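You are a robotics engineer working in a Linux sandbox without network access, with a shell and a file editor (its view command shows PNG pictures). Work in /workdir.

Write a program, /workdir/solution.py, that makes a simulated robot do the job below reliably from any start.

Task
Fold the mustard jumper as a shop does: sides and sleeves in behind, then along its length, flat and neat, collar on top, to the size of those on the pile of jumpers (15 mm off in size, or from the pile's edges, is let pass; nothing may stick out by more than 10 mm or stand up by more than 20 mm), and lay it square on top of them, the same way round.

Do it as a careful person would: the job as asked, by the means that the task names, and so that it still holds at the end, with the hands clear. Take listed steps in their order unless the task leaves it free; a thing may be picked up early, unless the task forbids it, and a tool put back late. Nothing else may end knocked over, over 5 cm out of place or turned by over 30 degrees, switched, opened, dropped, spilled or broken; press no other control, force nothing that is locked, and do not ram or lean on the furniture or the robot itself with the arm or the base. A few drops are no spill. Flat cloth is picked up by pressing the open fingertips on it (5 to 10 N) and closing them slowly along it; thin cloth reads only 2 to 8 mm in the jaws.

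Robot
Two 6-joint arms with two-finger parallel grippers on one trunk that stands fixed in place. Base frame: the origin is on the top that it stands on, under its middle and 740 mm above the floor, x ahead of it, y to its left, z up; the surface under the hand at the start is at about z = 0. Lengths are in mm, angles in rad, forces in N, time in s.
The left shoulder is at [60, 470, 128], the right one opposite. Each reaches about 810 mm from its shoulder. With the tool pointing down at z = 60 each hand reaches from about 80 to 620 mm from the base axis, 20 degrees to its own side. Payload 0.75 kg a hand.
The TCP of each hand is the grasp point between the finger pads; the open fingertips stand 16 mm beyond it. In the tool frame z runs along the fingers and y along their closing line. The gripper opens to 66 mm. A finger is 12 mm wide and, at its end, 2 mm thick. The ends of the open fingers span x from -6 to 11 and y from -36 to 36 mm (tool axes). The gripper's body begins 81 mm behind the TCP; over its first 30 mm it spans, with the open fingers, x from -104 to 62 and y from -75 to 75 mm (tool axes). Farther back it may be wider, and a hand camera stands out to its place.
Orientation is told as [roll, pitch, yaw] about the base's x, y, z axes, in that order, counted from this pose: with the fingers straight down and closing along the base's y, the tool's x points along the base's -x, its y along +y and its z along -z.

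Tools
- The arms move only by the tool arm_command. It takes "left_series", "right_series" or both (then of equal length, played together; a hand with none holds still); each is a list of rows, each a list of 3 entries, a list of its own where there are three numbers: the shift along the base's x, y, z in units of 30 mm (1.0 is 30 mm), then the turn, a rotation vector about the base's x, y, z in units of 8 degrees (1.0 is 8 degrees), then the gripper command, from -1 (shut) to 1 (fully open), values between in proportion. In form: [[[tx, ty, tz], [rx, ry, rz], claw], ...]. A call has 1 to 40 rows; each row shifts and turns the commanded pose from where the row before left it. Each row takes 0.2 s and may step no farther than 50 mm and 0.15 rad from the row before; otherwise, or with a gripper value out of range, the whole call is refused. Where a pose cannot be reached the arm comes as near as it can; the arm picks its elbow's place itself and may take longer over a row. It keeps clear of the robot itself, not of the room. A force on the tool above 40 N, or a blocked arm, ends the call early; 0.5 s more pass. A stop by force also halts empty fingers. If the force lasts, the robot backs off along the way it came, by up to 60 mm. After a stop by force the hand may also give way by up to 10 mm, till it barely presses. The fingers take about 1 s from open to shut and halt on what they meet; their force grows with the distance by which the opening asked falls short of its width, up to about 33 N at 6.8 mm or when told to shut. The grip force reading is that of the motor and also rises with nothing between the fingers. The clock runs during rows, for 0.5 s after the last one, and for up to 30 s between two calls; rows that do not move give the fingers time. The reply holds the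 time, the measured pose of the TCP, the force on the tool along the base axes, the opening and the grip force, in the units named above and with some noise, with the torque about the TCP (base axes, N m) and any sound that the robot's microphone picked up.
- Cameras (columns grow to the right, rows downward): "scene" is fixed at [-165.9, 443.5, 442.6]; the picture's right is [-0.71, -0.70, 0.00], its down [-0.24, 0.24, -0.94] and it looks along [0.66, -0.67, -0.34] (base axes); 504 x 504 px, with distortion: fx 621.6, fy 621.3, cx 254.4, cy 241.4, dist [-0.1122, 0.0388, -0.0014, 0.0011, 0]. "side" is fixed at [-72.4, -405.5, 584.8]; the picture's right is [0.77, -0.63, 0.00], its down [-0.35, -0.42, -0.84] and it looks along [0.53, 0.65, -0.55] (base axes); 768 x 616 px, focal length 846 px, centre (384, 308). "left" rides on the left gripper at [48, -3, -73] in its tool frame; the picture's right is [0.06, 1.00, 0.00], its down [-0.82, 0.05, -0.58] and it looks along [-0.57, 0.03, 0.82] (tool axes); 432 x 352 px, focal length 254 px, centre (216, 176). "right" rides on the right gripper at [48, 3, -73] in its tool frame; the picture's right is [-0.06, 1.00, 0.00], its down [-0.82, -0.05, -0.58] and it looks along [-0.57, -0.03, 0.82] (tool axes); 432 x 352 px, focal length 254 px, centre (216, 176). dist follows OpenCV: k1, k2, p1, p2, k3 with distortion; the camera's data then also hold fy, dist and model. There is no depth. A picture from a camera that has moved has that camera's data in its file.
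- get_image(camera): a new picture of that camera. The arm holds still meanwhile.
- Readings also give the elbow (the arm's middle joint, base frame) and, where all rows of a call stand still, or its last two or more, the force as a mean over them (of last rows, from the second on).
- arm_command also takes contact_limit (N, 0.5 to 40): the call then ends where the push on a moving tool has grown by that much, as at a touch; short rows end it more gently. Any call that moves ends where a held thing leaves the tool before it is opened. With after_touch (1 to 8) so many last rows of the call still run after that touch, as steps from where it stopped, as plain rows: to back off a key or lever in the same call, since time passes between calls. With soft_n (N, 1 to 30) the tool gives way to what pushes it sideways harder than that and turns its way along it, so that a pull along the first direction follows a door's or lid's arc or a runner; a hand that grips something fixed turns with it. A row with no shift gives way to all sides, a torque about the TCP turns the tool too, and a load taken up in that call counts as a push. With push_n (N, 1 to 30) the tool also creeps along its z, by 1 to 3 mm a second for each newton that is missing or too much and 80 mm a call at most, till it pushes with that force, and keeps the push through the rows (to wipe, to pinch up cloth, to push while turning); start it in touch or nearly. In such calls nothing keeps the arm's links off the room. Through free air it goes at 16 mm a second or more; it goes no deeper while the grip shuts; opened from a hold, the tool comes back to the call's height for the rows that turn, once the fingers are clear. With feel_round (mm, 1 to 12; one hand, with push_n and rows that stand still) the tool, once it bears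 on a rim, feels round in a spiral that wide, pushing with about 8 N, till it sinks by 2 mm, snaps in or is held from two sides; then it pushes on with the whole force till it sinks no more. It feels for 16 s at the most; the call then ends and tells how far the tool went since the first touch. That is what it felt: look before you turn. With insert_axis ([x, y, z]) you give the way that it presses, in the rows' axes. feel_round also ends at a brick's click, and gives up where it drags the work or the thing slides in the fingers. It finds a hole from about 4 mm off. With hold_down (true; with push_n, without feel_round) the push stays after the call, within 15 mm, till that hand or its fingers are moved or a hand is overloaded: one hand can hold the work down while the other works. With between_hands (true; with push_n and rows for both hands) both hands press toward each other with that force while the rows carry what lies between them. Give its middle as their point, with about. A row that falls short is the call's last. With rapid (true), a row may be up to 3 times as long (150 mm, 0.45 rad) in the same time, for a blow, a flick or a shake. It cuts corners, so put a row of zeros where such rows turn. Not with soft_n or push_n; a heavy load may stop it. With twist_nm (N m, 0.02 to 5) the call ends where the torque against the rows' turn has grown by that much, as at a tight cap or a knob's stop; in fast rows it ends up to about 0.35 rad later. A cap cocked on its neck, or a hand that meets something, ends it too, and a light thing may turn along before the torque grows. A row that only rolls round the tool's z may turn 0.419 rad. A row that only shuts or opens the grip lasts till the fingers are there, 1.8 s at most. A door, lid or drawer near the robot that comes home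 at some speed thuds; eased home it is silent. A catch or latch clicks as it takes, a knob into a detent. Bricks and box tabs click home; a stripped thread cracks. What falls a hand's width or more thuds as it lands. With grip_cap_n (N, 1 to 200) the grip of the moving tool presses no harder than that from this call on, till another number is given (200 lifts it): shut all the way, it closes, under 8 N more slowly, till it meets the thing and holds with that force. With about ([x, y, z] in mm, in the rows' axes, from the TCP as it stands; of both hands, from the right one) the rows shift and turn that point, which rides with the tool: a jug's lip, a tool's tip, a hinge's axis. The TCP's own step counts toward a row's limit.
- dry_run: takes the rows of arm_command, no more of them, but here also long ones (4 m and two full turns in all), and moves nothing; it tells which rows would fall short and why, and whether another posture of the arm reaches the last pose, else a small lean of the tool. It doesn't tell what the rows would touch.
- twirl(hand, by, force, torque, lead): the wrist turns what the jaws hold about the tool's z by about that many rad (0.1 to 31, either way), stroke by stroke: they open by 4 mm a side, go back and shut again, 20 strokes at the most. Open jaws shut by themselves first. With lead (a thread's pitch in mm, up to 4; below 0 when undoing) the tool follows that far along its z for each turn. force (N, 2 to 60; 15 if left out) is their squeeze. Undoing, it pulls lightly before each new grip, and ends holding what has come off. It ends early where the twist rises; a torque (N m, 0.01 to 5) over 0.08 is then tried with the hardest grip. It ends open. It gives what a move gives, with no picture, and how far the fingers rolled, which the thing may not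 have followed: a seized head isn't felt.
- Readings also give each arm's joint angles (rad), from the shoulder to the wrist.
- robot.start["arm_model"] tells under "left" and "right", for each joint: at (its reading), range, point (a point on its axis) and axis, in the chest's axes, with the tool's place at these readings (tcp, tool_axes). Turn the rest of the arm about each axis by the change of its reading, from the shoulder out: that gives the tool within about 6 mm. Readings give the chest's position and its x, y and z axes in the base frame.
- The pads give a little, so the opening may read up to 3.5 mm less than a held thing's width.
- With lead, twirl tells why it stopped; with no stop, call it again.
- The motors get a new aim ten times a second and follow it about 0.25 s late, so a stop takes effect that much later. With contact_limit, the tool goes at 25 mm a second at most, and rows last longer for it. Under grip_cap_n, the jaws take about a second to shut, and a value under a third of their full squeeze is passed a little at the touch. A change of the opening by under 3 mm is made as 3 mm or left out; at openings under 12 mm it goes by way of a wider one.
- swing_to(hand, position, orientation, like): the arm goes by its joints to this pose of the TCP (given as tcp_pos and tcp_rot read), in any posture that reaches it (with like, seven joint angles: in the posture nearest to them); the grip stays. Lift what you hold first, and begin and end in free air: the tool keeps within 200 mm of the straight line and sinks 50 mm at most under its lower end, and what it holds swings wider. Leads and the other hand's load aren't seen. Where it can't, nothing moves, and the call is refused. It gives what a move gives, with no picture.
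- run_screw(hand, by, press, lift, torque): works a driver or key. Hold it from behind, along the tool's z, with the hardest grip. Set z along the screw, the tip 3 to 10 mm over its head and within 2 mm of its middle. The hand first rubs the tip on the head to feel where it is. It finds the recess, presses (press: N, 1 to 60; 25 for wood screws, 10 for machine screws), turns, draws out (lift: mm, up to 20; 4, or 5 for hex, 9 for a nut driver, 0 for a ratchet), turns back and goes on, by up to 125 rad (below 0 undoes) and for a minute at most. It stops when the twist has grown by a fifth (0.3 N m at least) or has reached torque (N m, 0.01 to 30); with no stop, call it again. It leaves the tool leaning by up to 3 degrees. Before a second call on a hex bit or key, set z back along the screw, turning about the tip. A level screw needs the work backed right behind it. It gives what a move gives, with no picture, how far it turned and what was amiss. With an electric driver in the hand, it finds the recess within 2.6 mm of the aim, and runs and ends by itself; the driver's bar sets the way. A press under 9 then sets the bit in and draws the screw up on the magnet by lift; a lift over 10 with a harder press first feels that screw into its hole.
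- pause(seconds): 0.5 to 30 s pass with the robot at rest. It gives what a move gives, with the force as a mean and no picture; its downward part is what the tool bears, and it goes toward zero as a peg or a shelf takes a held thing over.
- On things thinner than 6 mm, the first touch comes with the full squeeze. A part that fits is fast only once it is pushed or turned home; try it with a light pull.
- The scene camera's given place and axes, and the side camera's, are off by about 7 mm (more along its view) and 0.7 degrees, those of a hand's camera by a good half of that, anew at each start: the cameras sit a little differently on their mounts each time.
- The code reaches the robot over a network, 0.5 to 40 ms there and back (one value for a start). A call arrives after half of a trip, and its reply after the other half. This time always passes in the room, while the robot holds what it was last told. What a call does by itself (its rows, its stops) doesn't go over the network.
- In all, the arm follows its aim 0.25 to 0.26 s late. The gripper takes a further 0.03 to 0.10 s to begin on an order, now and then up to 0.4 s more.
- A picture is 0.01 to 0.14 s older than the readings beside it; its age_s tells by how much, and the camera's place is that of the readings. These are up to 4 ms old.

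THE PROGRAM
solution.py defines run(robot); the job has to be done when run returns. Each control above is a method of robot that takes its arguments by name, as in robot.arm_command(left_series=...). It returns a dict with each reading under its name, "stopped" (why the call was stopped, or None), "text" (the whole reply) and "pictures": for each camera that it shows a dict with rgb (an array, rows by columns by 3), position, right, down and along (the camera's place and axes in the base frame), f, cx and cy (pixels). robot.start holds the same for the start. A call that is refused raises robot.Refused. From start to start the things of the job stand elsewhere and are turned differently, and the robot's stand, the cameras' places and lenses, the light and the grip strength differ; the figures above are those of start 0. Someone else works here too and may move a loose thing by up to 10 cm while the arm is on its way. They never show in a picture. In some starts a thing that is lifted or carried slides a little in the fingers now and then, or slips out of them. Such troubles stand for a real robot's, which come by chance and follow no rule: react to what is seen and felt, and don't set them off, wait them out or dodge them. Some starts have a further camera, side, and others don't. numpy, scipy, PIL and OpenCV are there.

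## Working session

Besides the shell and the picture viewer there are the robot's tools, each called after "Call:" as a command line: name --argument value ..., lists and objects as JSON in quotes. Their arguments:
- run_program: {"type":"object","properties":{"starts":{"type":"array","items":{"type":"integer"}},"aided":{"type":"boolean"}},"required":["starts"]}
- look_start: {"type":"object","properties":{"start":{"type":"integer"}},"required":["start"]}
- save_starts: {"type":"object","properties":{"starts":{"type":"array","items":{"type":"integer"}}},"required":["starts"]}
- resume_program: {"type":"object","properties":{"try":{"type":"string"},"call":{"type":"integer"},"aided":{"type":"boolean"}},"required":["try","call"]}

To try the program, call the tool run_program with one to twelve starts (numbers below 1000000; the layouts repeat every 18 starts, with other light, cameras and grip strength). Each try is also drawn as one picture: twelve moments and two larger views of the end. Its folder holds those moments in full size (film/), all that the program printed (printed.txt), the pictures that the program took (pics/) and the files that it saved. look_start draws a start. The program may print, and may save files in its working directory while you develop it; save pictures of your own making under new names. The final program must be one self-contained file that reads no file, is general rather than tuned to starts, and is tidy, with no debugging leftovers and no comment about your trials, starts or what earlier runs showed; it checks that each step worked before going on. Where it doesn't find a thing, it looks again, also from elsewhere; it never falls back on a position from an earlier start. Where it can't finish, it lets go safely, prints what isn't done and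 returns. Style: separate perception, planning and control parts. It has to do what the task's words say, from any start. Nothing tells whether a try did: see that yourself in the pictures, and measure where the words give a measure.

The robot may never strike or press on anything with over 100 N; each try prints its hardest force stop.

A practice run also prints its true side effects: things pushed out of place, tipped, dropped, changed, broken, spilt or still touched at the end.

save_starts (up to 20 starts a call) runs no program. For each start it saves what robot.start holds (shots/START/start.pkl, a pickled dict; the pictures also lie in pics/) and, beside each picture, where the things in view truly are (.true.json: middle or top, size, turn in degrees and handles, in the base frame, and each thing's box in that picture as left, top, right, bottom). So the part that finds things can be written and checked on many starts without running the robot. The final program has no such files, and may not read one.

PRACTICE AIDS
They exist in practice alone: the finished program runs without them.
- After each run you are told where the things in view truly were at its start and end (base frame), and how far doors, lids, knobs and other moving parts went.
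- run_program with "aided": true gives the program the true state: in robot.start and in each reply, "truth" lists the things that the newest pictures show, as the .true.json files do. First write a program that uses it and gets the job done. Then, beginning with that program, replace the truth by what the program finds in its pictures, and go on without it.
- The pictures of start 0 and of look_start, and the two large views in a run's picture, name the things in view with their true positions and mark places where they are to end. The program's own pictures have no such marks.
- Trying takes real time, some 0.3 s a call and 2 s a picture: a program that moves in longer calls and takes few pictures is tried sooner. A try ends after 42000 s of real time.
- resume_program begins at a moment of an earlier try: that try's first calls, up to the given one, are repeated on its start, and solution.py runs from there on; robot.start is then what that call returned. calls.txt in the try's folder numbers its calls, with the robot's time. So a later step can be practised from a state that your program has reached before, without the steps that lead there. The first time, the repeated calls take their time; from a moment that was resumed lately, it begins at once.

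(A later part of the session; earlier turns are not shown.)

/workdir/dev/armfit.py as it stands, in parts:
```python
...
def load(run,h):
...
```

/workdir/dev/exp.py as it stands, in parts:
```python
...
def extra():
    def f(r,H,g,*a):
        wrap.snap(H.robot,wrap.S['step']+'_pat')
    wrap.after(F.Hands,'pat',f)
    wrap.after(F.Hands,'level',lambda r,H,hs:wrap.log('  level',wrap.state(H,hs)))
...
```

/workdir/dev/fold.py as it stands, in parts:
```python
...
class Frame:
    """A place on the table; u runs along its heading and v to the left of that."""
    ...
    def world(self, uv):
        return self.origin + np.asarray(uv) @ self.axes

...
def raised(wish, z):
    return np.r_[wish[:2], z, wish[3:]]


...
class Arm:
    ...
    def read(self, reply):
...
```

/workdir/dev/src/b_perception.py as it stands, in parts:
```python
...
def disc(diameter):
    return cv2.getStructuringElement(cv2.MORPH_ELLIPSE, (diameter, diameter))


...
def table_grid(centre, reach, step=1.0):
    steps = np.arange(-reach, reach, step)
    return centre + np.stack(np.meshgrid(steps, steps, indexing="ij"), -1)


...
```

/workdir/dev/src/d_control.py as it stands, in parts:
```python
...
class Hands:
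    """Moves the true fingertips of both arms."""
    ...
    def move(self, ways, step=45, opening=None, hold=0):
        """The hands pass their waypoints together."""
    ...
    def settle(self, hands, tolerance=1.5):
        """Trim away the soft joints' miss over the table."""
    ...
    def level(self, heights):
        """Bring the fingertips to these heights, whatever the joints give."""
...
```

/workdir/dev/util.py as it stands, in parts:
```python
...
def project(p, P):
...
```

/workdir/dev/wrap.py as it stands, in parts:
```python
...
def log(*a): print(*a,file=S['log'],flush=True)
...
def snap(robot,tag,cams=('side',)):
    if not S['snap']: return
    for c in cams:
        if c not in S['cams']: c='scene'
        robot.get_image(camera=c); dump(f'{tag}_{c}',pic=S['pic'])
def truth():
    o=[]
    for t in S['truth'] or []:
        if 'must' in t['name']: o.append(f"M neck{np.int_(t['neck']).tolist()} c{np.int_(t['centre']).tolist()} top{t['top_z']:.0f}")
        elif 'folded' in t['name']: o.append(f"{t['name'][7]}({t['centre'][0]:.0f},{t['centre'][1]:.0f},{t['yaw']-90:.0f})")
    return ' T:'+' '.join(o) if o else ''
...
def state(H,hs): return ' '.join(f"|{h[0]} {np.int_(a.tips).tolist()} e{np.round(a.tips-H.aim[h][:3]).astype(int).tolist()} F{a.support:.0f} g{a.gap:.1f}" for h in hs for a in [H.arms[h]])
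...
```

View /tmp/s.png

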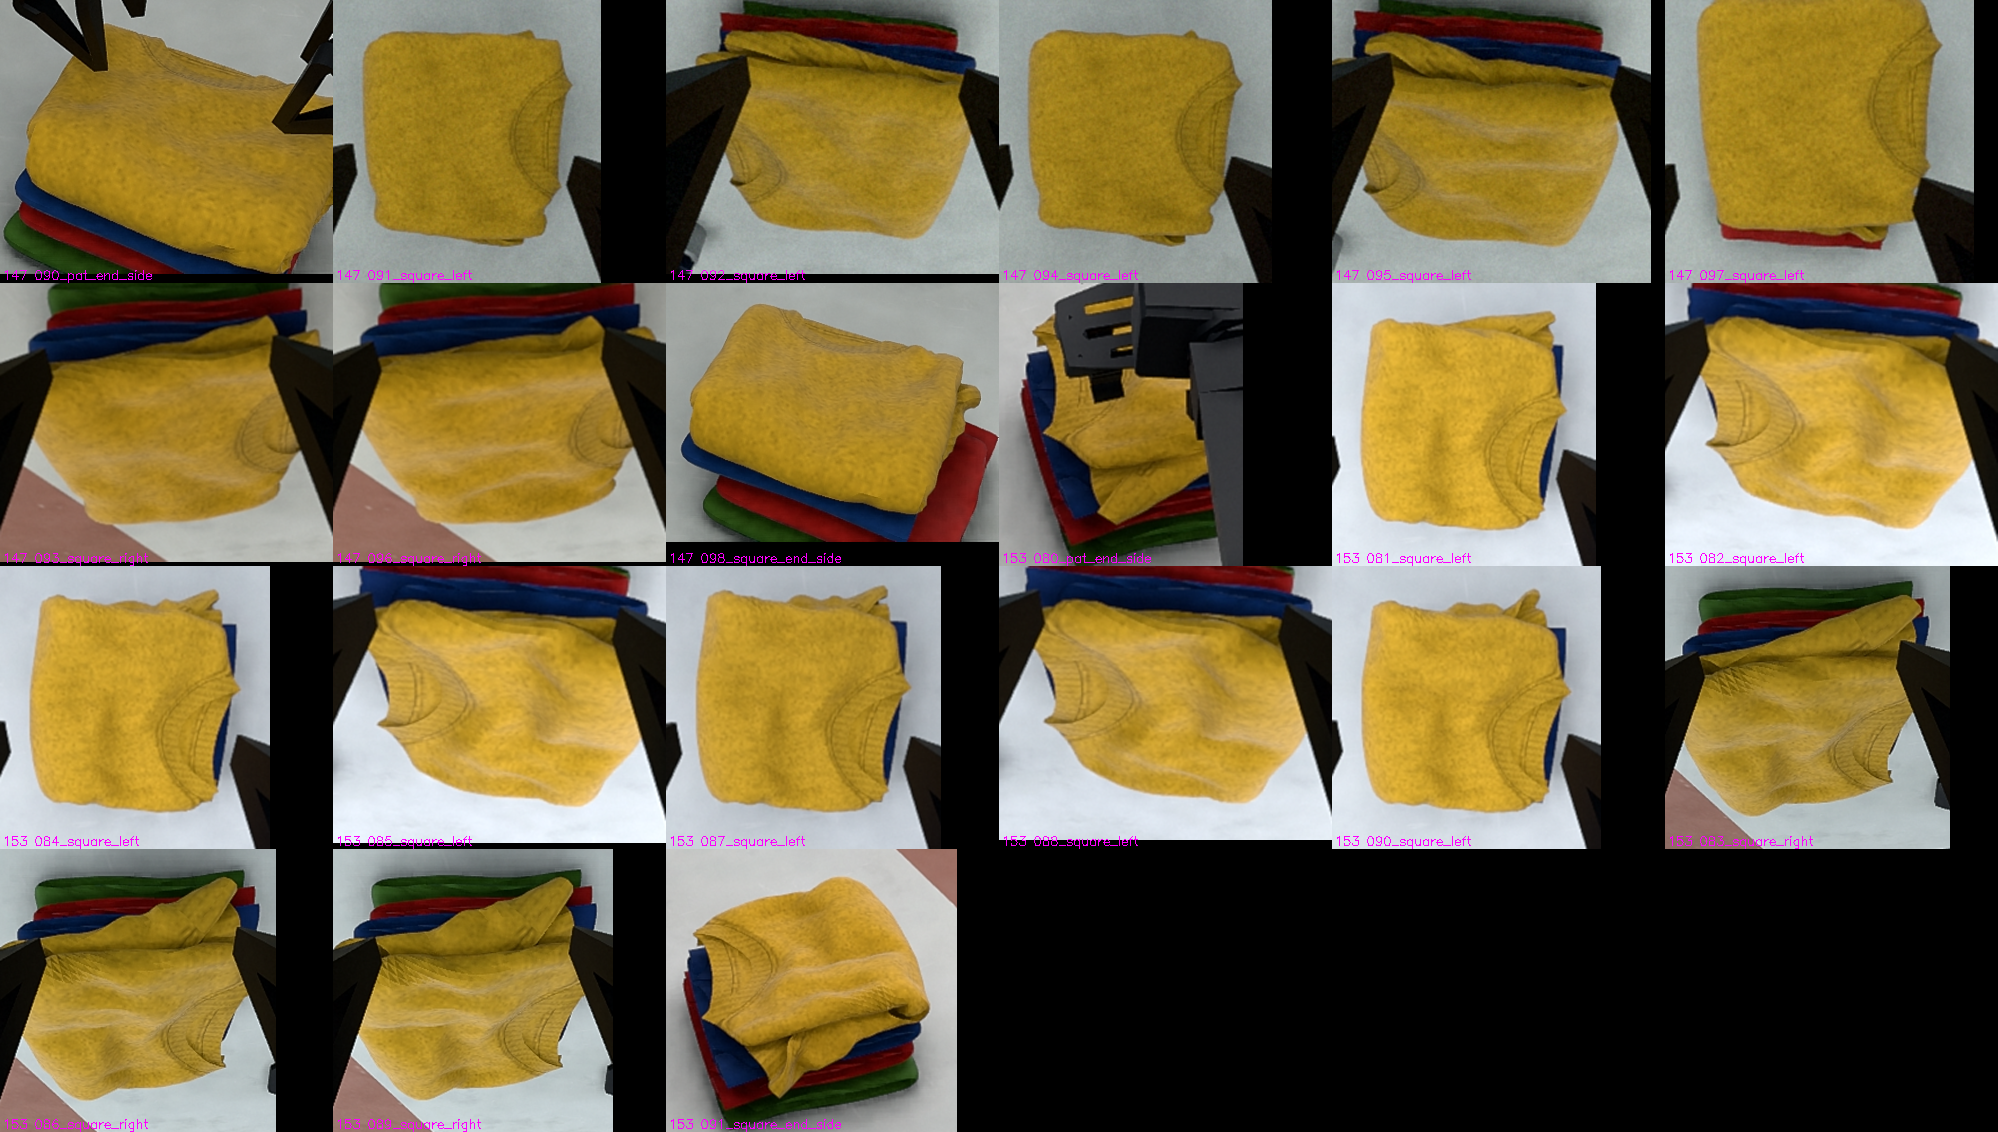

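```bash
cd /workdir/runs; for s in 122 146 147 150 151 152 153 154 155 156 157 161; do echo "## $s"; sed -n '/== side2/,/== length/p' 035_start$s/log.txt | grep across | tail -1; sed -n '/== length/,/== turn/p' 035_start$s/log.txt | grep -E "across" | tail -1;  sed -n '/== lay/,/== pat/p' 035_start$s/log.txt | grep -E "across" | tail -1; done | cut -c1-170; cd ../dev; python3 sheet.py 035 'side2_map@-1,length_map@-1,lay_map@-1' 9 2000
```

```text
## 122
  across [-82, 84] [-83, 83] [-83, 80] [-82, 82] [-80, 80] [-76, 78] along [-6, 367] [5, 367] [-1, 365]
  across [-84, 80] [-84, 85] [-86, 87] along [-84, 84] [-85, 91] [-89, 83] [-85, 93] [-84, 85]
  across [-83, 80] [-82, 83] [-85, 87] along [-83, 81] [-86, 84] [-90, 87] [-85, 90] [-81, 85]
## 146
  across [-88, 90] [-88, 88] [-86, 84] [-84, 84] [-80, 81] [-76, 80] along [-7, 365] [6, 367] [-5, 366]
  across [-83, 84] [-88, 89] [-90, 87] along [-86, 69] [-86, 90] [-87, 85] [-87, 87] [-86, 88]
  across [-81, 84] [-90, 87] [-88, 92] along [-85, 76] [-86, 89] [-85, 84] [-83, 86] [-80, 87]
## 147
  across [-85, 85] [-86, 85] [-84, 84] [-82, 82] [-81, 81] [-78, 81] along [0, 366] [10, 367] [-1, 366]
  across [-84, 85] [-88, 88] [-84, 75] along [-85, 88] [-85, 89] [-87, 80] [-86, 93] [-84, 91]
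  across [-81, 85] [-80, 83] [-82, 80] along [-82, 87] [-83, 88] [-88, 83] [-85, 88] [-79, 88]
## 150
  across [-83, 85] [-85, 85] [-84, 83] [-85, 85] [-82, 82] [-78, 81] along [-7, 367] [5, 367] [-5, 366]
  across [-86, 85] [-91, 90] [-78, 76] along [-83, 90] [-86, 90] [-90, 84] [-88, 92] [-85, 92]
  across [-85, 87] [-86, 87] [-81, 75] along [-83, 88] [-87, 90] [-93, 87] [-88, 92] [-83, 91]
## 151
  across [-89, 88] [-89, 88] [-87, 87] [-88, 87] [-84, 86] [-77, 83] along [5, 362] [4, 367] [3, 367]
  across [-92, 93] [-94, 92] [-90, 62] along [-91, 94] [-92, 96] [-91, 89] [-88, 95] [-87, 92]
  across [-90, 87] [-89, 92] [-89, 72] along [-90, 92] [-92, 94] [-93, 91] [-89, 93] [-87, 94]
## 152
  across [-90, 89] [-91, 90] [-88, 89] [-87, 89] [-88, 87] [-81, 83] along [-6, 364] [7, 367] [-3, 366]
  across [-90, 87] [-91, 91] [-82, 90] along [-84, 82] [-85, 88] [-85, 82] [-82, 92] [-82, 88]
  across [-86, 89] [-93, 89] [-84, 88] along [-82, 86] [-83, 85] [-88, 83] [-85, 89] [-80, 83]
## 153
  across [-81, 82] [-86, 85] [-84, 85] [-85, 86] [-85, 83] [-80, 79] along [-4, 368] [7, 367] [-5, 366]
  across [-89, 86] [-86, 88] [-74, 74] along [-91, 95] [-93, 97] [-93, 88] [-90, 94] [-88, 94]
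  across [-88, 88] [-82, 83] [-76, 70] along [-90, 94] [-93, 95] [-97, 92] [-92, 95] [-89, 97]
## 154
  across [-83, 84] [-83, 85] [-84, 82] [-84, 83] [-81, 82] [-75, 82] along [0, 369] [7, 367] [5, 365]
  across [-87, 86] [-89, 86] [-76, 75] along [-84, 90] [-88, 90] [-91, 88] [-90, 95] [-90, 91]
  across [-86, 85] [-86, 82] [-70, 80] along [-86, 88] [-90, 89] [-92, 89] [-86, 93] [-80, 91]
## 155
  across [-88, 90] [-89, 89] [-86, 85] [-85, 85] [-84, 84] [-80, 80] along [2, 367] [8, 367] [-2, 367]
  across [-88, 90] [-87, 88] [-78, 77] along [-88, 93] [-88, 92] [-89, 86] [-89, 93] [-88, 91]
  across [-87, 90] [-82, 85] [-84, 74] along [-88, 92] [-89, 92] [-93, 89] [-88, 92] [-83, 91]
## 156
  across [-88, 87] [-88, 88] [-86, 85] [-86, 86] [-85, 84] [-83, 81] along [-6, 366] [6, 367] [-6, 367]
  across [-89, 88] [-88, 87] [-87, 87] along [-86, 90] [-88, 90] [-90, 83] [-85, 93] [-83, 93]
  across [-88, 87] [-90, 88] [-87, 87] along [-84, 89] [-88, 90] [-92, 86] [-86, 92] [-82, 92]
## 157
  across [-85, 85] [-84, 86] [-83, 85] [-82, 85] [-82, 79] [-77, 77] along [-7, 367] [7, 367] [-2, 365]
  across [-86, 84] [-89, 90] [-74, 78] along [-91, 91] [-90, 92] [-93, 89] [-90, 94] [-87, 95]
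  across [-84, 86] [-88, 85] [-76, 74] along [-88, 92] [-91, 93] [-95, 92] [-90, 92] [-85, 93]
## 161
  across [-85, 85] [-87, 85] [-84, 83] [-84, 84] [-82, 83] [-75, 79] along [-2, 367] [10, 367] [-2, 366]
  across [-85, 84] [-88, 90] [-83, 77] along [-85, 90] [-86, 91] [-86, 81] [-84, 88] [-83, 86]
  across [-84, 84] [-86, 86] [-81, 81] along [-85, 89] [-87, 89] [-88, 84] [-83, 88] [-79, 87]
```

View /tmp/s.png

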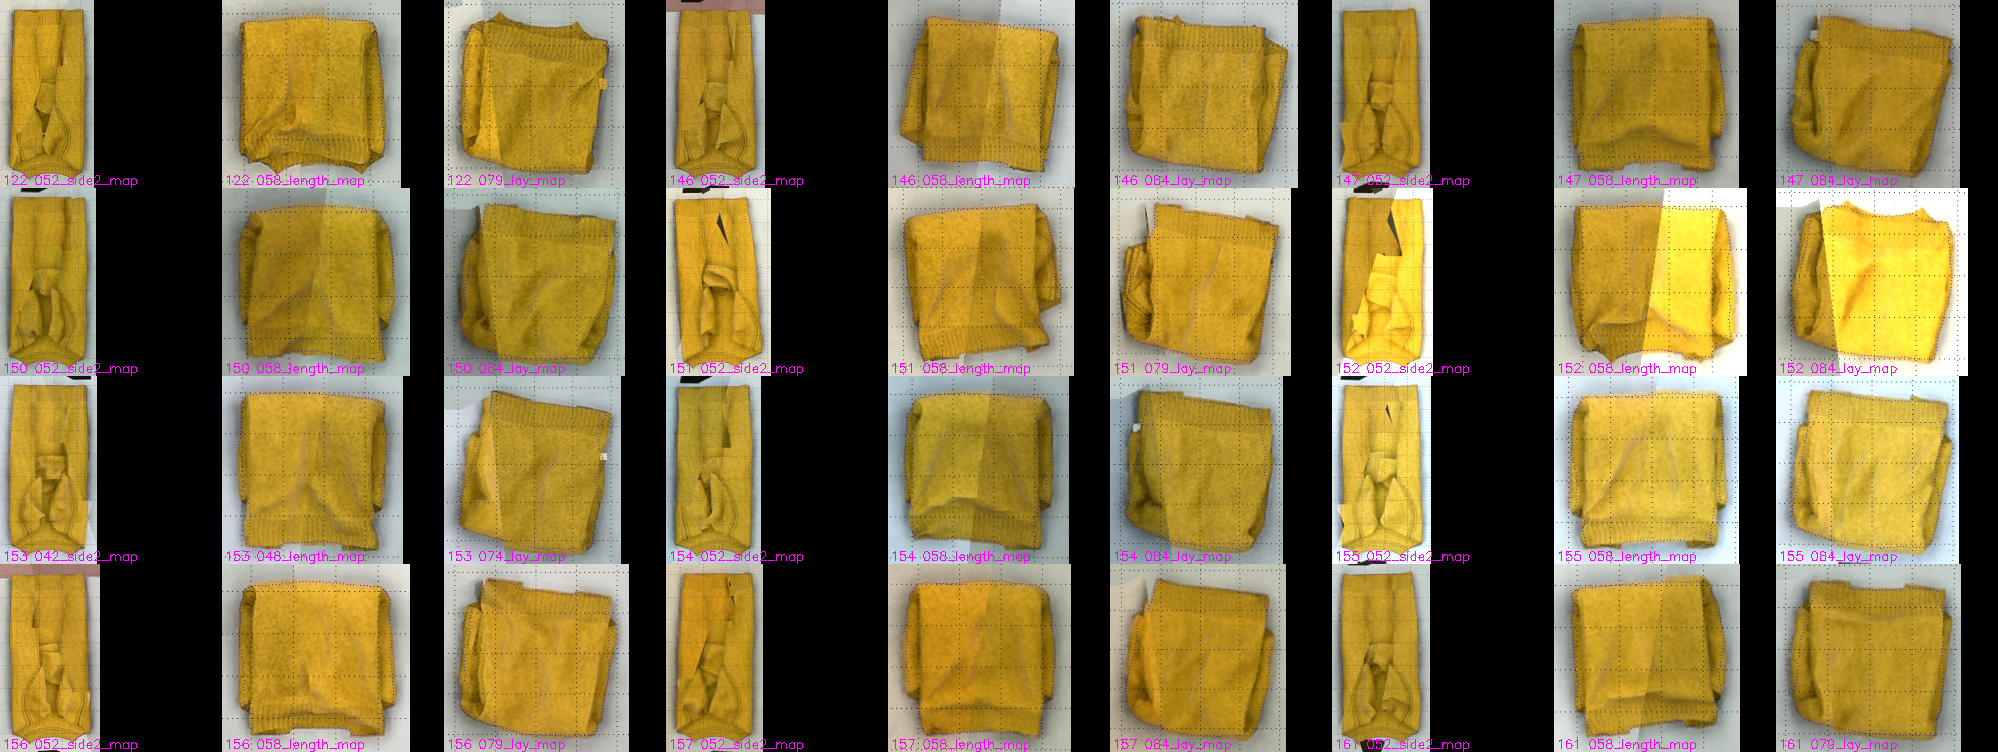

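```bash
cd /workdir/dev; cat > slabview.py <<'E'
import sys,glob,pickle,cv2,numpy as np,fold as F
from util import project
ims=[]
for s in (147,151,153,156):
    f=sorted(glob.glob(f'../runs/035_start{s}/*_lay_left.pkl'))[0]; d=pickle.load(open(f,'rb')); p=d['pic']
    t=[t for t in d['truth'] if 'blue' in t['name']][0]; fr=F.Frame(*t['centre'][:2],t['yaw']-90)
    G=fr.world(F.table_grid(np.zeros(2),120,.5)[::-1,::-1]); uv=project(p,np.dstack([G,G[...,0]*0+66])).astype(np.float32)-.5
    im=cv2.remap(p['rgb'],uv[...,0],uv[...,1],cv2.INTER_CUBIC); im=(255*(im/255.)**.6).astype(np.uint8)
    h=cv2.cvtColor(im,cv2.COLOR_RGB2HSV); m=((abs(h[...,0].astype(int)-110)<14)&(h[...,1]>70)).astype(np.uint8); m=cv2.morphologyEx(m,cv2.MORPH_OPEN,F.disc(5))
    c=max(cv2.findContours(m,0,1)[0],key=cv2.contourArea); x,y,w,hh=cv2.boundingRect(c); print(s,t['size'],'bbox w',w/2,'l',hh/2,[m[r].sum()/2 for r in range(y+20,y+hh,40)])
    cx,cy=x+w//2,y+hh//2; cv2.rectangle(im,(cx-184,cy-183),(cx+184,cy+183),(255,255,0),1); ims.append(im)
cv2.imwrite('/tmp/s.png',np.hstack(ims)[:,:,::-1])
E
python3 slabview.py
```

```text
147 [184.0, 183.0, 26.0] bbox w 171.5 l 174.0 [np.float64(167.0), np.float64(165.0), np.float64(166.0), np.float64(167.0), np.float64(167.5), np.float64(166.5), np.float64(167.0), np.float64(169.5), np.float64(154.0)]
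151 [184.0, 183.0, 26.0] bbox w 170.5 l 173.5 [np.float64(165.5), np.float64(163.0), np.float64(164.0), np.float64(166.5), np.float64(166.0), np.float64(165.0), np.float64(166.0), np.float64(169.5), np.float64(150.0)]
153 [184.0, 183.0, 26.0] bbox w 171.5 l 174.5 [np.float64(166.5), np.float64(164.0), np.float64(165.0), np.float64(167.0), np.float64(167.0), np.float64(167.0), np.float64(166.5), np.float64(170.0), np.float64(158.0)]
156 [184.0, 183.0, 26.0] bbox w 170.5 l 175.0 [np.float64(166.5), np.float64(164.0), np.float64(165.0), np.float64(166.5), np.float64(166.5), np.float64(166.0), np.float64(165.5), np.float64(169.0), np.float64(158.5)]
```

View /tmp/s.png

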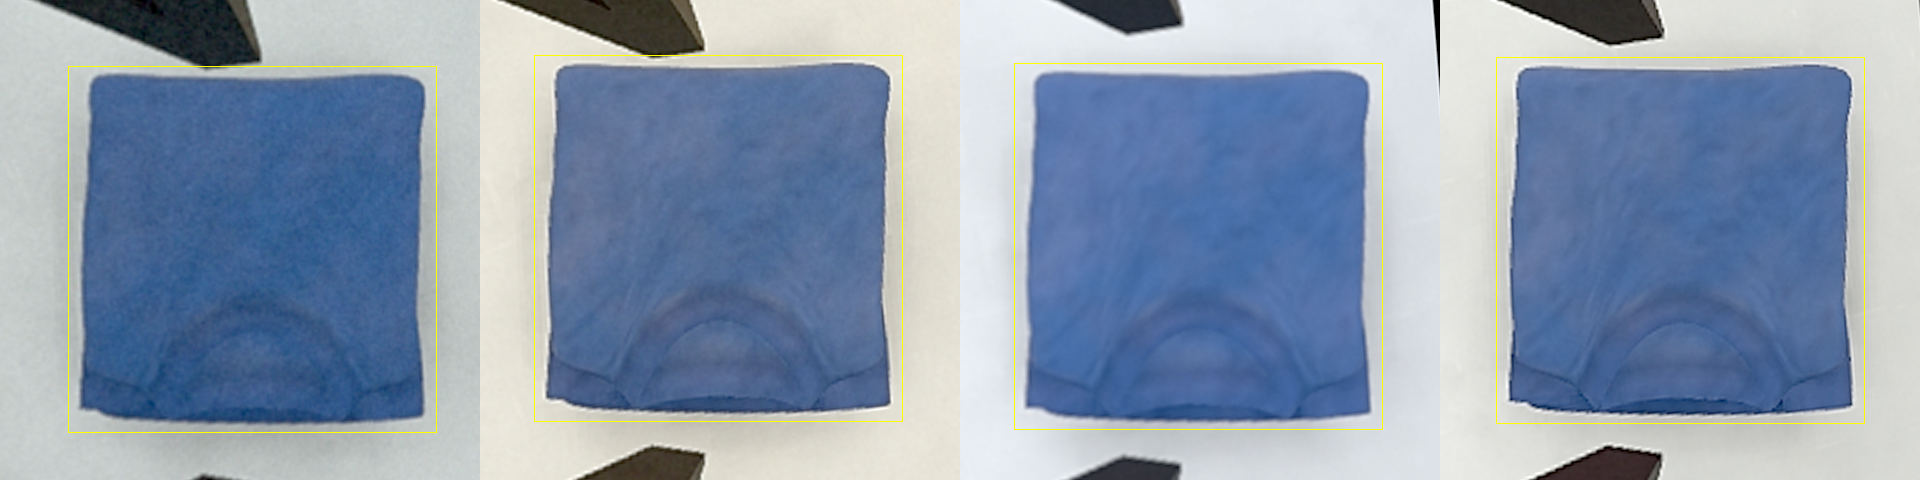

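```bash
cd /workdir/dev; python3 score.py 035 2>&1 | cut -c1-200; python3 score2.py 032 | cut -c1-200; cat score.py | head -30
```

```text
122 near/far/right/left median [97, 88, 82, 88] max [106, 95, 89, 92] size 186x170 top39 neck[-102, 18] z66
146 near/far/right/left median [93, 93, 84, 80] max [103, 95, 90, 86] size 186x165 top43 neck[-99, -2] z70
147 near/far/right/left median [90, 92, 87, 93] max [97, 93, 89, 102] size 183x181 top39 neck[-96, -9] z72
150 near/far/right/left median [79, 99, 94, 87] max [88, 101, 95, 90] size 179x182 top38 neck[-82, 0] z78
151 near/far/right/left median [81, 93, 91, 82] max [92, 99, 99, 89] size 174x174 top41 neck[-81, -20] z79
152 near/far/right/left median [92, 81, 90, 88] max [98, 82, 91, 94] size 174x178 top37 neck[-99, 9] z54
153 near/far/right/left median [74, 99, 91, 88] max [86, 100, 106, 91] size 173x180 top41 neck[-71, 17] z84
154 near/far/right/left median [82, 89, 84, 85] max [94, 93, 93, 90] size 172x170 top40 neck[-85, 24] z78
155 near/far/right/left median [80, 94, 89, 89] max [89, 96, 91, 93] size 174x178 top39 neck[-82, -11] z80
156 near/far/right/left median [85, 92, 87, 87] max [95, 93, 92, 89] size 178x175 top39 neck[-89, 12] z78
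157 near/far/right/left median [87, 88, 87, 86] max [95, 90, 88, 91] size 176x174 top37 neck[-89, 1] z77
161 near/far/right/left median [92, 92, 88, 82] max [101, 93, 95, 86] size 184x170 top41 neck[-95, -1] z74
144 near/far/right/left median [84, 94, 88, 88] max [95, 97, 89, 90] size 178x176 (192x179) turn -0.4 slab 169x165 W [173, 176, 178, 176, 175]
145 near/far/right/left median [92, 86, 91, 91] max [95, 89, 95, 94] size 178x182 (185x188) turn 2.8 slab 172x168 W [187, 185, 182, 175, 172]
147 near/far/right/left median [85, 87, 95, 101] max [96, 91, 105, 104] size 173x196 (187x209) turn 3.9 slab 170x165 W [206, 205, 197, 188, 183]
148 near/far/right/left median [87, 88, 92, 87] max [97, 90, 97, 90] size 176x180 (187x186) turn 0.7 slab 171x166 W [184, 184, 180, 176, 172]
149 near/far/right/left median [90, 88, 90, 95] max [99, 89, 91, 100] size 178x185 (188x191) turn -0.5 slab 167x163 W [178, 189, 188, 183, 182]
150 near/far/right/left median [84, 95, 101, 88] max [92, 96, 103, 94] size 180x190 (188x197) turn 3.9 slab 165x161 W [183, 188, 190, 186, 188]
152 near/far/right/left median [93, 84, 95, 100] max [101, 88, 97, 103] size 177x195 (189x200) turn -1.3 slab 168x163 W [199, 197, 194, 186, 186]
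155 near/far/right/left median [77, 98, 93, 87] max [87, 99, 94, 90] size 175x180 (186x184) turn -0.1 slab 168x164 W [180, 183, 181, 179, 178]
158 near/far/right/left median [94, 86, 90, 93] max [104, 88, 99, 95] size 180x183 (191x193) turn -0.3 slab 174x169 W [191, 186, 184, 179, 179]
159 near/far/right/left median [88, 84, 84, 90] max [100, 89, 85, 92] size 172x174 (189x177) turn -1.5 slab 179x173 W [174, 176, 174, 168, 169]
160 near/far/right/left median [84, 93, 83, 86] max [93, 95, 84, 91] size 177x169 (187x175) turn 1.5 slab 172x167 W [169, 167, 169, 170, 168]
176 near/far/right/left median [87, 92, 84, 98] max [95, 95, 86, 104] size 179x182 (191x190) turn -4.5 slab 171x167 W [185, 187, 184, 176, 172]
mean [ 87.1  89.7  90.5  92.1  96.1  92.1  93.6  95.4 184.6 185.7 184.1 179.
 177.6] sd [ 4.5  4.4  5.1  5.   4.4  3.9  6.6  5.5 10.2  9.4  7.7  6.1  6.4]
"""score.py RUN [first] -> extents of the laid jumper in the top slab's frame, and /tmp/s.png"""
import sys,glob,pickle,re,numpy as np,cv2,fold as F
def view(f):
    d=pickle.load(open(f,'rb')); return F.View(d['raw'],pickle.loads(d['arm'])),d
ims=[]; first=len(sys.argv)>2
for run in sorted(sum((glob.glob(f'/workdir/runs/{r}'+('' if 'start' in r else '_start*')) for r in sys.argv[1].split(',')),[]),key=lambda x:int(x.split('start')[-1])):
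    L=open(run+'/log.txt').read(); fs=sorted(glob.glob(run+'/*_square_left.pkl'))
    if len(fs)<1: print(run.split('start')[-1],'-'); continue
    fs=fs[:1] if first else fs[-1:]; vs=[view(f) for f in fs]; T=vs[-1][1]['truth'] or []
    line=re.findall(r'  top \((.*?)\) \S+ h(\d+)(.*)',L.split('== lay')[1].split('== square')[0])[-1]; f=F.Frame(*map(float,line[0].split(',')))
    b0=re.findall(r' b\((.*?)\)',line[2]); b=[t for t in T if 'blue' in t['name']]; m=[t for t in T if 'must' in t['name']]
    if b0 and b: b0=F.Frame(*map(float,b0[0].split(','))); f=F.Frame(*(f.origin+np.array(b[0]['centre'][:2])-b0.origin),f.heading+b[0]['yaw']-90-b0.heading)
    z=int(line[1])+26; G=f.world(F.table_grid(np.zeros(2),125,.5)[::-1,::-1])
    seen=[v.from_above(v.mustard|v.hidden,G,z)>0 for v,_ in vs]; any_=[v.from_above(v.mustard,G,z)>0 for v,_ in vs]
    M=cv2.morphologyEx((np.all(seen,0)&np.any(any_,0)).astype(np.uint8),cv2.MORPH_OPEN,F.disc(5)); I=np.argwhere(M); P=124.5-I/2
    c=cv2.findContours(M,cv2.RETR_EXTERNAL,cv2.CHAIN_APPROX_NONE)[0]; C=124.5-max(c,key=len)[:,0,::-1]/2
    med=lambda k,s:np.median(s*C[(s*C[:,k]>55)&(np.abs(C[:,1-k])<65),k])
    ext=[-P[:,0].min(),P[:,0].max(),-P[:,1].min(),P[:,1].max()]; md=[med(0,-1),med(0,1),med(1,-1),med(1,1)]
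    extra=f"top{m[0]['top_z']-77:.0f} neck{np.int_(F.Frame(*b[0]['centre'][:2],b[0]['yaw']-90).local(m[0]['neck'][:2])).tolist()} z{m[0]['neck'][2]:.0f}" if m and b else ''
    print(run.split('start')[-1],'near/far/right/left median',np.int_(md).tolist(),'max',np.int_(ext).tolist(),f'size {md[0]+md[1]:.0f}x{md[2]+md[3]:.0f}',extra)
    v,d=vs[-1]; rgb=cv2.resize(d['raw']['rgb'],None,fx=2,fy=2,interpolation=cv2.INTER_CUBIC); im=np.dstack([v.from_above(rgb[...,k],G,z) for k in range(3)]).copy()
    for h,col in((85,(255,255,255)),(100,(255,0,0)),(77,(0,0,255))):
        a,bb=int(249-2*h),int(249+2*h); cv2.rectangle(im,(a,a),(bb,bb),col,1)
    im=cv2.resize(im,(350,350),interpolation=cv2.INTER_AREA); cv2.putText(im,run.split('start')[-1],(4,18),0,.6,(255,0,255),2); ims.append(im)
while len(ims)%6: ims.append(ims[0]*0)
cv2.imwrite('/tmp/s.png',np.vstack([np.hstack(ims[i:i+6]) for i in range(0,len(ims),6)])[:,:,::-1])
```

```bash
cd /workdir/runs; python3 - <<'E'
import glob,re
for run in sorted(glob.glob('035_start*')+glob.glob('02[3-6]_start*')):
    try: L=open(run+'/log.txt').read().split('== return')[1]
    except Exception: continue
    L=L.split('shoved')[0]
    p=re.findall(r'press \|l \[(.*?)\] e\[(.*?)\] F(\S+)',L)
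    s=re.findall(r'slid \|l \[(.*?)\] e\[(.*?)\] F(\S+)',L)
    if s: print(run[:3],run[9:].rjust(3),' '.join(f"{a.split(',')[2].strip()}/{e.split(',')[2].strip()}/{f}" for a,e,f in p[:1]+s))
E
```

```text
025  72 3/10/7 4/-1/7 5/-1/4 5/-1/2 6/-1/1 6/0/2 6/0/2 6/0/-0 6/1/-0 6/1/0 6/2/2
025  74 3/10/14 3/-1/6 3/-2/6 3/-3/4 4/-4/1 4/-5/-1 7/-2/-0 5/-2/-1 7/0/-1 7/2/-1
025  76 1/4/5 2/-1/10 2/-2/7 2/-2/6 2/-3/4 3/-2/3 3/-2/1 3/-2/1 4/-1/1 3/-1/0 3/-1/0
025  77 12/19/1 13/-1/-1 18/2/0 14/1/-1 14/1/-0 16/3/-0 16/3/0 13/2/-2
025  79 3/9/12 3/-2/4 3/-4/0 3/-6/0 3/-7/-0 4/-8/-0 5/-7/-2 4/-8/-2 6/-7/-1 7/-6/-1 6/-5/-0
025  80 2/10/14 3/-1/5 3/-2/8 3/-2/5 3/-2/1 4/-2/-2 6/0/-0 6/1/-1 5/2/-2
025  81 1/9/7 2/-1/7 2/-2/6 3/-2/4 3/-2/2 3/-2/-2 4/-2/-1 6/1/-1 5/1/-2 4/2/-1
025  82 5/3/4 6/-1/9 7/-1/9 7/-1/10 8/0/7 8/1/6 8/2/6 8/3/4 8/3/4 8/4/3
025  84 2/5/8 2/-2/9 2/-4/7 2/-5/4 3/-6/3 3/-7/-0 6/-5/-2 6/-4/-2 5/-4/-1 6/-2/0 5/-2/-2 6/-1/-1
025  85 3/10/10 3/-2/6 3/-3/6 3/-5/4 3/-6/2 3/-7/0 4/-7/-1 5/-7/-2 6/-5/-2 6/-5/-1
025  86 4/-3/4 3/-2/8 3/-5/12 3/-7/9 2/-9/8 2/-11/4 2/-14/1
025  88 5/7/6 5/-2/9 5/-4/7 5/-5/3 5/-7/-1 6/-7/-2 9/-4/-0 8/-4/-2 7/-4/-1 7/-4/-1 7/-4/-2 7/-5/-1
026 100 3/9/7 3/-1/7 4/-2/9 4/-2/6 4/-3/5 4/-3/2 5/-3/1 5/-2/-2 7/0/-1 6/0/-2
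026 101 0/6/12 0/-1/9 1/-1/7 1/-1/8 2/0/6 2/1/6 3/2/9 3/3/8 4/5/13 4/7/6 4/9/20
026 103 4/11/16 3/-3/6 3/-4/2 3/-6/1 3/-8/-1 6/-7/-0 7/-6/-1 7/-5/-1 7/-4/-1 7/-3/-1
026 105 2/0/6 2/-2/7 2/-4/5 2/-5/1 6/-3/-2 5/-3/-1 7/0/0 7/1/-1 5/1/-2 7/4/-2 4/3/-1
026 106 5/7/5 4/-3/6 4/-5/4 4/-7/-0 6/-7/-2 8/-5/-1 9/-3/-1 7/-3/-0 8/-2/-1 7/-2/-1 7/-2/-0 6/-3/-2
026 107 2/5/6 3/-2/8 3/-2/7 3/-3/6 4/-4/5 4/-4/4 4/-4/4 4/-4/3 4/-4/4 4/-4/4 5/-4/4 5/-4/4
026  91 2/9/6 2/-1/5 3/-2/4 3/-3/3 3/-3/1 3/-3/0 3/-4/-1 3/-4/-2 4/-4/-0 4/-4/-2
026  93 3/10/8 4/-1/7 4/-1/7 4/-2/6 4/-2/6 5/-2/5 5/-2/5 5/-2/5 5/-1/7 5/-1/7
026  95 12/19/2 14/0/0 15/1/-0 15/2/0 16/4/-0 15/5/-1 15/6/0 14/5/-1
026  96 4/6/5 6/0/7 7/1/5 7/2/7 8/4/7 8/6/10 9/8/11 9/10/14 9/12/18
026  97 4/7/5 4/-2/6 4/-4/5 4/-5/3 4/-6/1 4/-8/-1 5/-9/-1 6/-8/-2 7/-8/-1 6/-8/-1 7/-8/-2
026  98 4/11/6 4/-2/4 5/-2/3 5/-3/0 6/-3/-2 7/-2/-1 9/0/-1 9/2/-1 8/3/-2 7/4/-1
035 122 3/14/15 3/-2/2 3/-4/2 5/-4/-2 8/-2/-2 7/-2/-2 5/-2/-1
035 146 4/11/15 3/-2/4 3/-4/2 4/-5/-1 8/-1/-1 7/-1/-2 6/-1/-0 5/-1/-1 7/1/-2 8/2/-1 7/3/-2
035 147 1/9/15 3/-1/7 3/-1/8 3/-1/7 4/0/6 4/1/8 4/1/8 4/2/8 5/3/1 4/3/2 4/4/4
035 150 3/10/7 5/0/6 6/0/5 6/1/4 7/3/5 7/4/5 7/6/6 8/8/9 8/9/10
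035 151 3/6/6 3/-2/7 2/-4/4 3/-6/2 3/-8/0 4/-8/-2 5/-8/-1 4/-8/-2 5/-8/-1 7/-6/-2 10/-1/-1
035 152 2/8/11 3/-1/4 3/-1/3 3/-2/2 3/-2/0 4/-2/-2 5/-1/-1 6/1/-1 5/3/-1 5/3/-1
035 153 1/4/10 3/-1/9 3/-1/8 3/-1/6 3/-1/4 4/-1/5 4/-1/2 4/-1/2 4/0/1 4/0/0 4/1/-0
035 154 3/10/9 5/-1/7 5/-1/7 6/0/6 5/0/7 6/1/6 6/1/3 6/2/5 6/2/0 6/2/-1
035 155 1/8/6 2/-1/8 3/0/7 4/1/8 4/2/8 5/4/11 5/6/12 5/8/16 6/10/17 6/12/20
035 156 2/4/7 2/-2/7 3/-3/6 3/-4/4 3/-4/2 3/-5/0 3/-5/-1 5/-4/-2 6/-3/-1 5/-2/-1 5/-2/-3 5/-1/-2
035 157 4/11/8 3/-3/4 3/-5/1 3/-7/-0 6/-6/-1 8/-4/-0 7/-4/-1 6/-4/-2 7/-3/-2 8/-1/-1
035 161 0/-3/6 0/-1/8 0/-1/7 0/-1/8 1/-1/8 1/-1/7 1/0/5 1/0/7 2/1/0 1/2/0 3/3/1 1/4/1
```

```bash
cd /workdir; sed -n '315,356p' runs/035_start147/calls.txt 2>/dev/null | cut -c1-150; ls runs/035_start147 | grep -v pkl; cat > solution.py <<'E'
import sys; sys.path.insert(0,'/workdir/dev')
import wrap, exp, fold as F, numpy as np
def nudge(self, ways):
    self.move({hand: way[:2] for hand, way in ways.items()}, step=20)
    self.settle(ways, 3)
    self.level({hand: way[1][2] for hand, way in ways.items()})
    self.move({hand: F.raised(way[2], self.aim[hand][2]) for hand, way in ways.items()}, step=8)
    wrap.snap(self.robot,'n_in',('side','scene','right'))
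    for share in (.3,.6,1):
        self.move({hand: F.raised(way[2]+share*(way[0]-way[2]), self.aim[hand][2]) for hand, way in ways.items()}, step=20)
        wrap.snap(self.robot,'n_out'); wrap.log('   out',wrap.state(self,ways),wrap.truth())
def run(robot):
    F.Hands.nudge=nudge
    exp.extra(); wrap.run(robot,ck='/workdir/runs/035_start147/ck_square.pk',until='return')
E
```

```text
315 380.8 s arm_command
316 380.8 s get_image
317 380.9 s get_image
318 383.3 s arm_command
319 388.9 s arm_command
320 388.9 s get_image
321 394.6 s arm_command
322 394.7 s get_image
323 394.7 s get_image
324 396.4 s arm_command
325 397.1 s arm_command
326 398.7 s arm_command
327 400.0 s arm_command
328 401.3 s arm_command
329 402.1 s arm_command
330 402.8 s arm_command
331 403.6 s arm_command
332 404.9 s arm_command
333 406.1 s arm_command
334 408.7 s arm_command
335 414.4 s arm_command
336 414.4 s get_image
337 420.0 s arm_command
338 420.0 s get_image
339 420.1 s get_image
340 421.7 s arm_command
341 422.5 s arm_command
342 423.2 s arm_command
343 424.8 s arm_command
344 426.1 s arm_command
345 427.2 s arm_command
346 428.0 s arm_command
347 428.7 s arm_command
348 430.4 s arm_command
349 431.6 s arm_command
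350 434.2 s arm_command
351 439.8 s arm_command
352 439.9 s get_image
353 439.9 s get_image
354 441.1 s arm_command
355 442.1 s arm_command
356 442.1 s get_image
calls.txt
ck_cal.pk
ck_clear.pk
ck_fetch.pk
ck_lay.pk
ck_length.pk
ck_pat.pk
ck_pile.pk
ck_return.pk
ck_side1.pk
ck_side2.pk
ck_sleeveL.pk
ck_sleeveR.pk
ck_square.pk
ck_turn.pk
film
film.png
fold_copy.txt
log.txt
pics
printed.txt
solution.py
```

Call:
resume_program --try "035_start147" --call 317 --aided true

```text
start 147: the program ran to its end; ended at 444 s after 65 calls; force stops 0; side effects: fj pile was pushed out of place; picture: runs/036_start147/film.png
truly, at the start (base frame, mm): mustard jumper middle [367.0, 0.0, 2.0], its own corners (two of the hem, then the upper outer ends) [[468.0, 353.0, 6.0], [468.0, -353.0, 6.0], [225.0, -164.0, 1.0], [225.0, 164.0, 1.0]], the middle of its top edge [184.0, 0.0, 2.0], 100% lying open; folded blue jumper middle [468.0, 532.0, 64.0], turned 91.0 degrees
truly, at the end (base frame, mm): mustard jumper middle [374.0, 161.0, 91.0], its own corners (two of the hem, then the upper outer ends) [[436.0, 171.0, 92.0], [413.0, 108.0, 93.0], [312.0, 226.0, 82.0], [303.0, 171.0, 84.0]], the middle of its top edge [263.0, 200.0, 72.0], 24% lying open; folded blue jumper middle [357.0, 171.0, 64.0], turned 67.0 degrees; folded red jumper middle [356.0, 174.0, 38.0], turned 68.0 degrees; folded green jumper middle [360.0, 167.0, 13.0], turned 66.0 degrees
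```

```bash
cd /workdir; cut -c1-250 runs/036_start147/log.txt | sed 's/T:M.*top11. / /'; cd dev; python3 sheet.py 036_start147 'n_in_*' 6 2000
```

```text
== square call 317 t 0 real 0
  top (350,167,-22.3) 180x185 h93   b(357,171,-23) r(355,174,-22) g(360,167,-24)
  bulges 95 7 17 [-98  99] [-93, 98] [-95, 99] [-93, 94] [-91, 91] [-90, 89]
  level |l [392, 273, 83] e[-2, -1, 6] F2 g66.0 |r [301, 59, 80] e[0, 0, -1] F-1 g66.0
   slid |l [378, 248, 79] e[-5, 2, 3] F0 g65.9 |r [312, 85, 80] e[-1, -2, -1] F-0 g66.0
   out |l [384, 258, 80] e[-4, -2, 3] F0 g66.0 |r [307, 75, 77] e[0, 2, -5] F2 g66.0   b(357,171,-23) r(355,174,-22) g(360,167,-24)
   out |l [392, 271, 79] e[-3, -4, 3] F1 g66.0 |r [300, 61, 67] e[-1, 2, -14] F0 g66.0   b(357,171,-23) r(355,174,-22) g(360,167,-24)
   out |l [401, 290, 79] e[-2, -3, 3] F0 g66.0 |r [290, 40, 60] e[-3, -1, -21] F0 g66.0   b(357,171,-23) r(355,174,-22) g(360,167,-24)
  level |l [361, 288, 79] e[-4, 1, -7] F-1 g66.0 |r [270, 71, 80] e[-1, -1, -1] F-1 g66.0
   slid |l [347, 262, 80] e[-5, 3, -7] F-1 g66.0 |r [282, 100, 81] e[-1, 0, 0] F2 g66.0
   out |l [355, 273, 80] e[-4, -1, -6] F-1 g66.0 |r [277, 87, 78] e[0, 0, -3] F-1 g66.0   b(357,171,-23) r(355,174,-22) g(360,167,-24)
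   out |l [360, 285, 81] e[-4, -2, -5] F-2 g66.0 |r [272, 75, 67] e[1, 2, -14] F-0 g66.0   b(357,171,-23) r(355,174,-22) g(360,167,-24)
   out |l [370, 304, 81] e[-3, -2, -5] F-2 g66.0 |r [263, 53, 60] e[0, -1, -22] F-0 g66.0   b(357,171,-23) r(355,174,-22) g(360,167,-24)
  top (349,165,-22.9) 182x178 h93   b(357,171,-23) r(355,174,-22) g(360,167,-24)
  bulges 95 2 4 [-96  96] [-90, 96] [-92, 87] [-90, 87] [-90, 87] [-90, 87]
  level |l [394, 274, 82] e[-1, -1, 8] F2 g66.0 |r [299, 59, 79] e[-2, 0, -2] F-1 g66.0
   slid |l [378, 244, 78] e[-3, 1, 4] F2 g66.0 |r [313, 89, 79] e[-2, -2, -2] F0 g66.0
   out |l [385, 255, 78] e[-3, -3, 4] F1 g66.0 |r [307, 77, 71] e[-1, 1, -10] F0 g66.0   b(357,171,-23) r(355,174,-22) g(360,167,-24)
   out |l [392, 269, 76] e[-3, -3, 2] F1 g66.0 |r [300, 62, 65] e[-2, 1, -16] F-1 g66.0   b(357,171,-23) r(356,174,-22) g(360,167,-24)
   out |l [400, 291, 77] e[-3, -2, 2] F1 g66.0 |r [290, 40, 60] e[-3, -1, -21] F-0 g66.0   b(357,171,-23) r(356,174,-22) g(360,167,-24)
  level |l [359, 288, 81] e[-5, 0, -9] F-2 g66.0 |r [270, 72, 81] e[-1, -1, -3] F-1 g66.0
   slid |l [344, 257, 85] e[-6, 2, -5] F-1 g66.0 |r [285, 104, 82] e[0, -1, -2] F2 g66.0
   out |l [352, 269, 85] e[-5, -2, -6] F-2 g66.0 |r [278, 89, 73] e[0, 0, -11] F-1 g66.0   b(357,171,-23) r(356,174,-22) g(360,167,-24)
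   out |l [361, 283, 85] e[-3, -2, -6] F-2 g66.0 |r [271, 73, 65] e[-1, -1, -18] F-1 g66.0   b(357,171,-23) r(356,174,-22) g(360,167,-24)
   out |l [370, 304, 85] e[-3, -2, -5] F-1 g66.0 |r [262, 53, 61] e[-1, -1, -22] F-1 g66.0   b(357,171,-23) r(356,174,-22) g(360,167,-24)
  top (349,165,-23.1) 183x174 h93   b(357,171,-23) r(356,174,-22) g(360,167,-24)
  bulges 95 0 0 [-93  94] [-88, 94] [-91, 85] [-88, 85] [-88, 85] [-90, 86]
  bulges 100 0 0 [-93  94] [-88, 94] [-91, 85] [-88, 85] [-88, 85] [-90, 86]
== return call 382
END [] t 444 real 189   b(357,171,-23) r(356,174,-22) g(360,167,-24)
```

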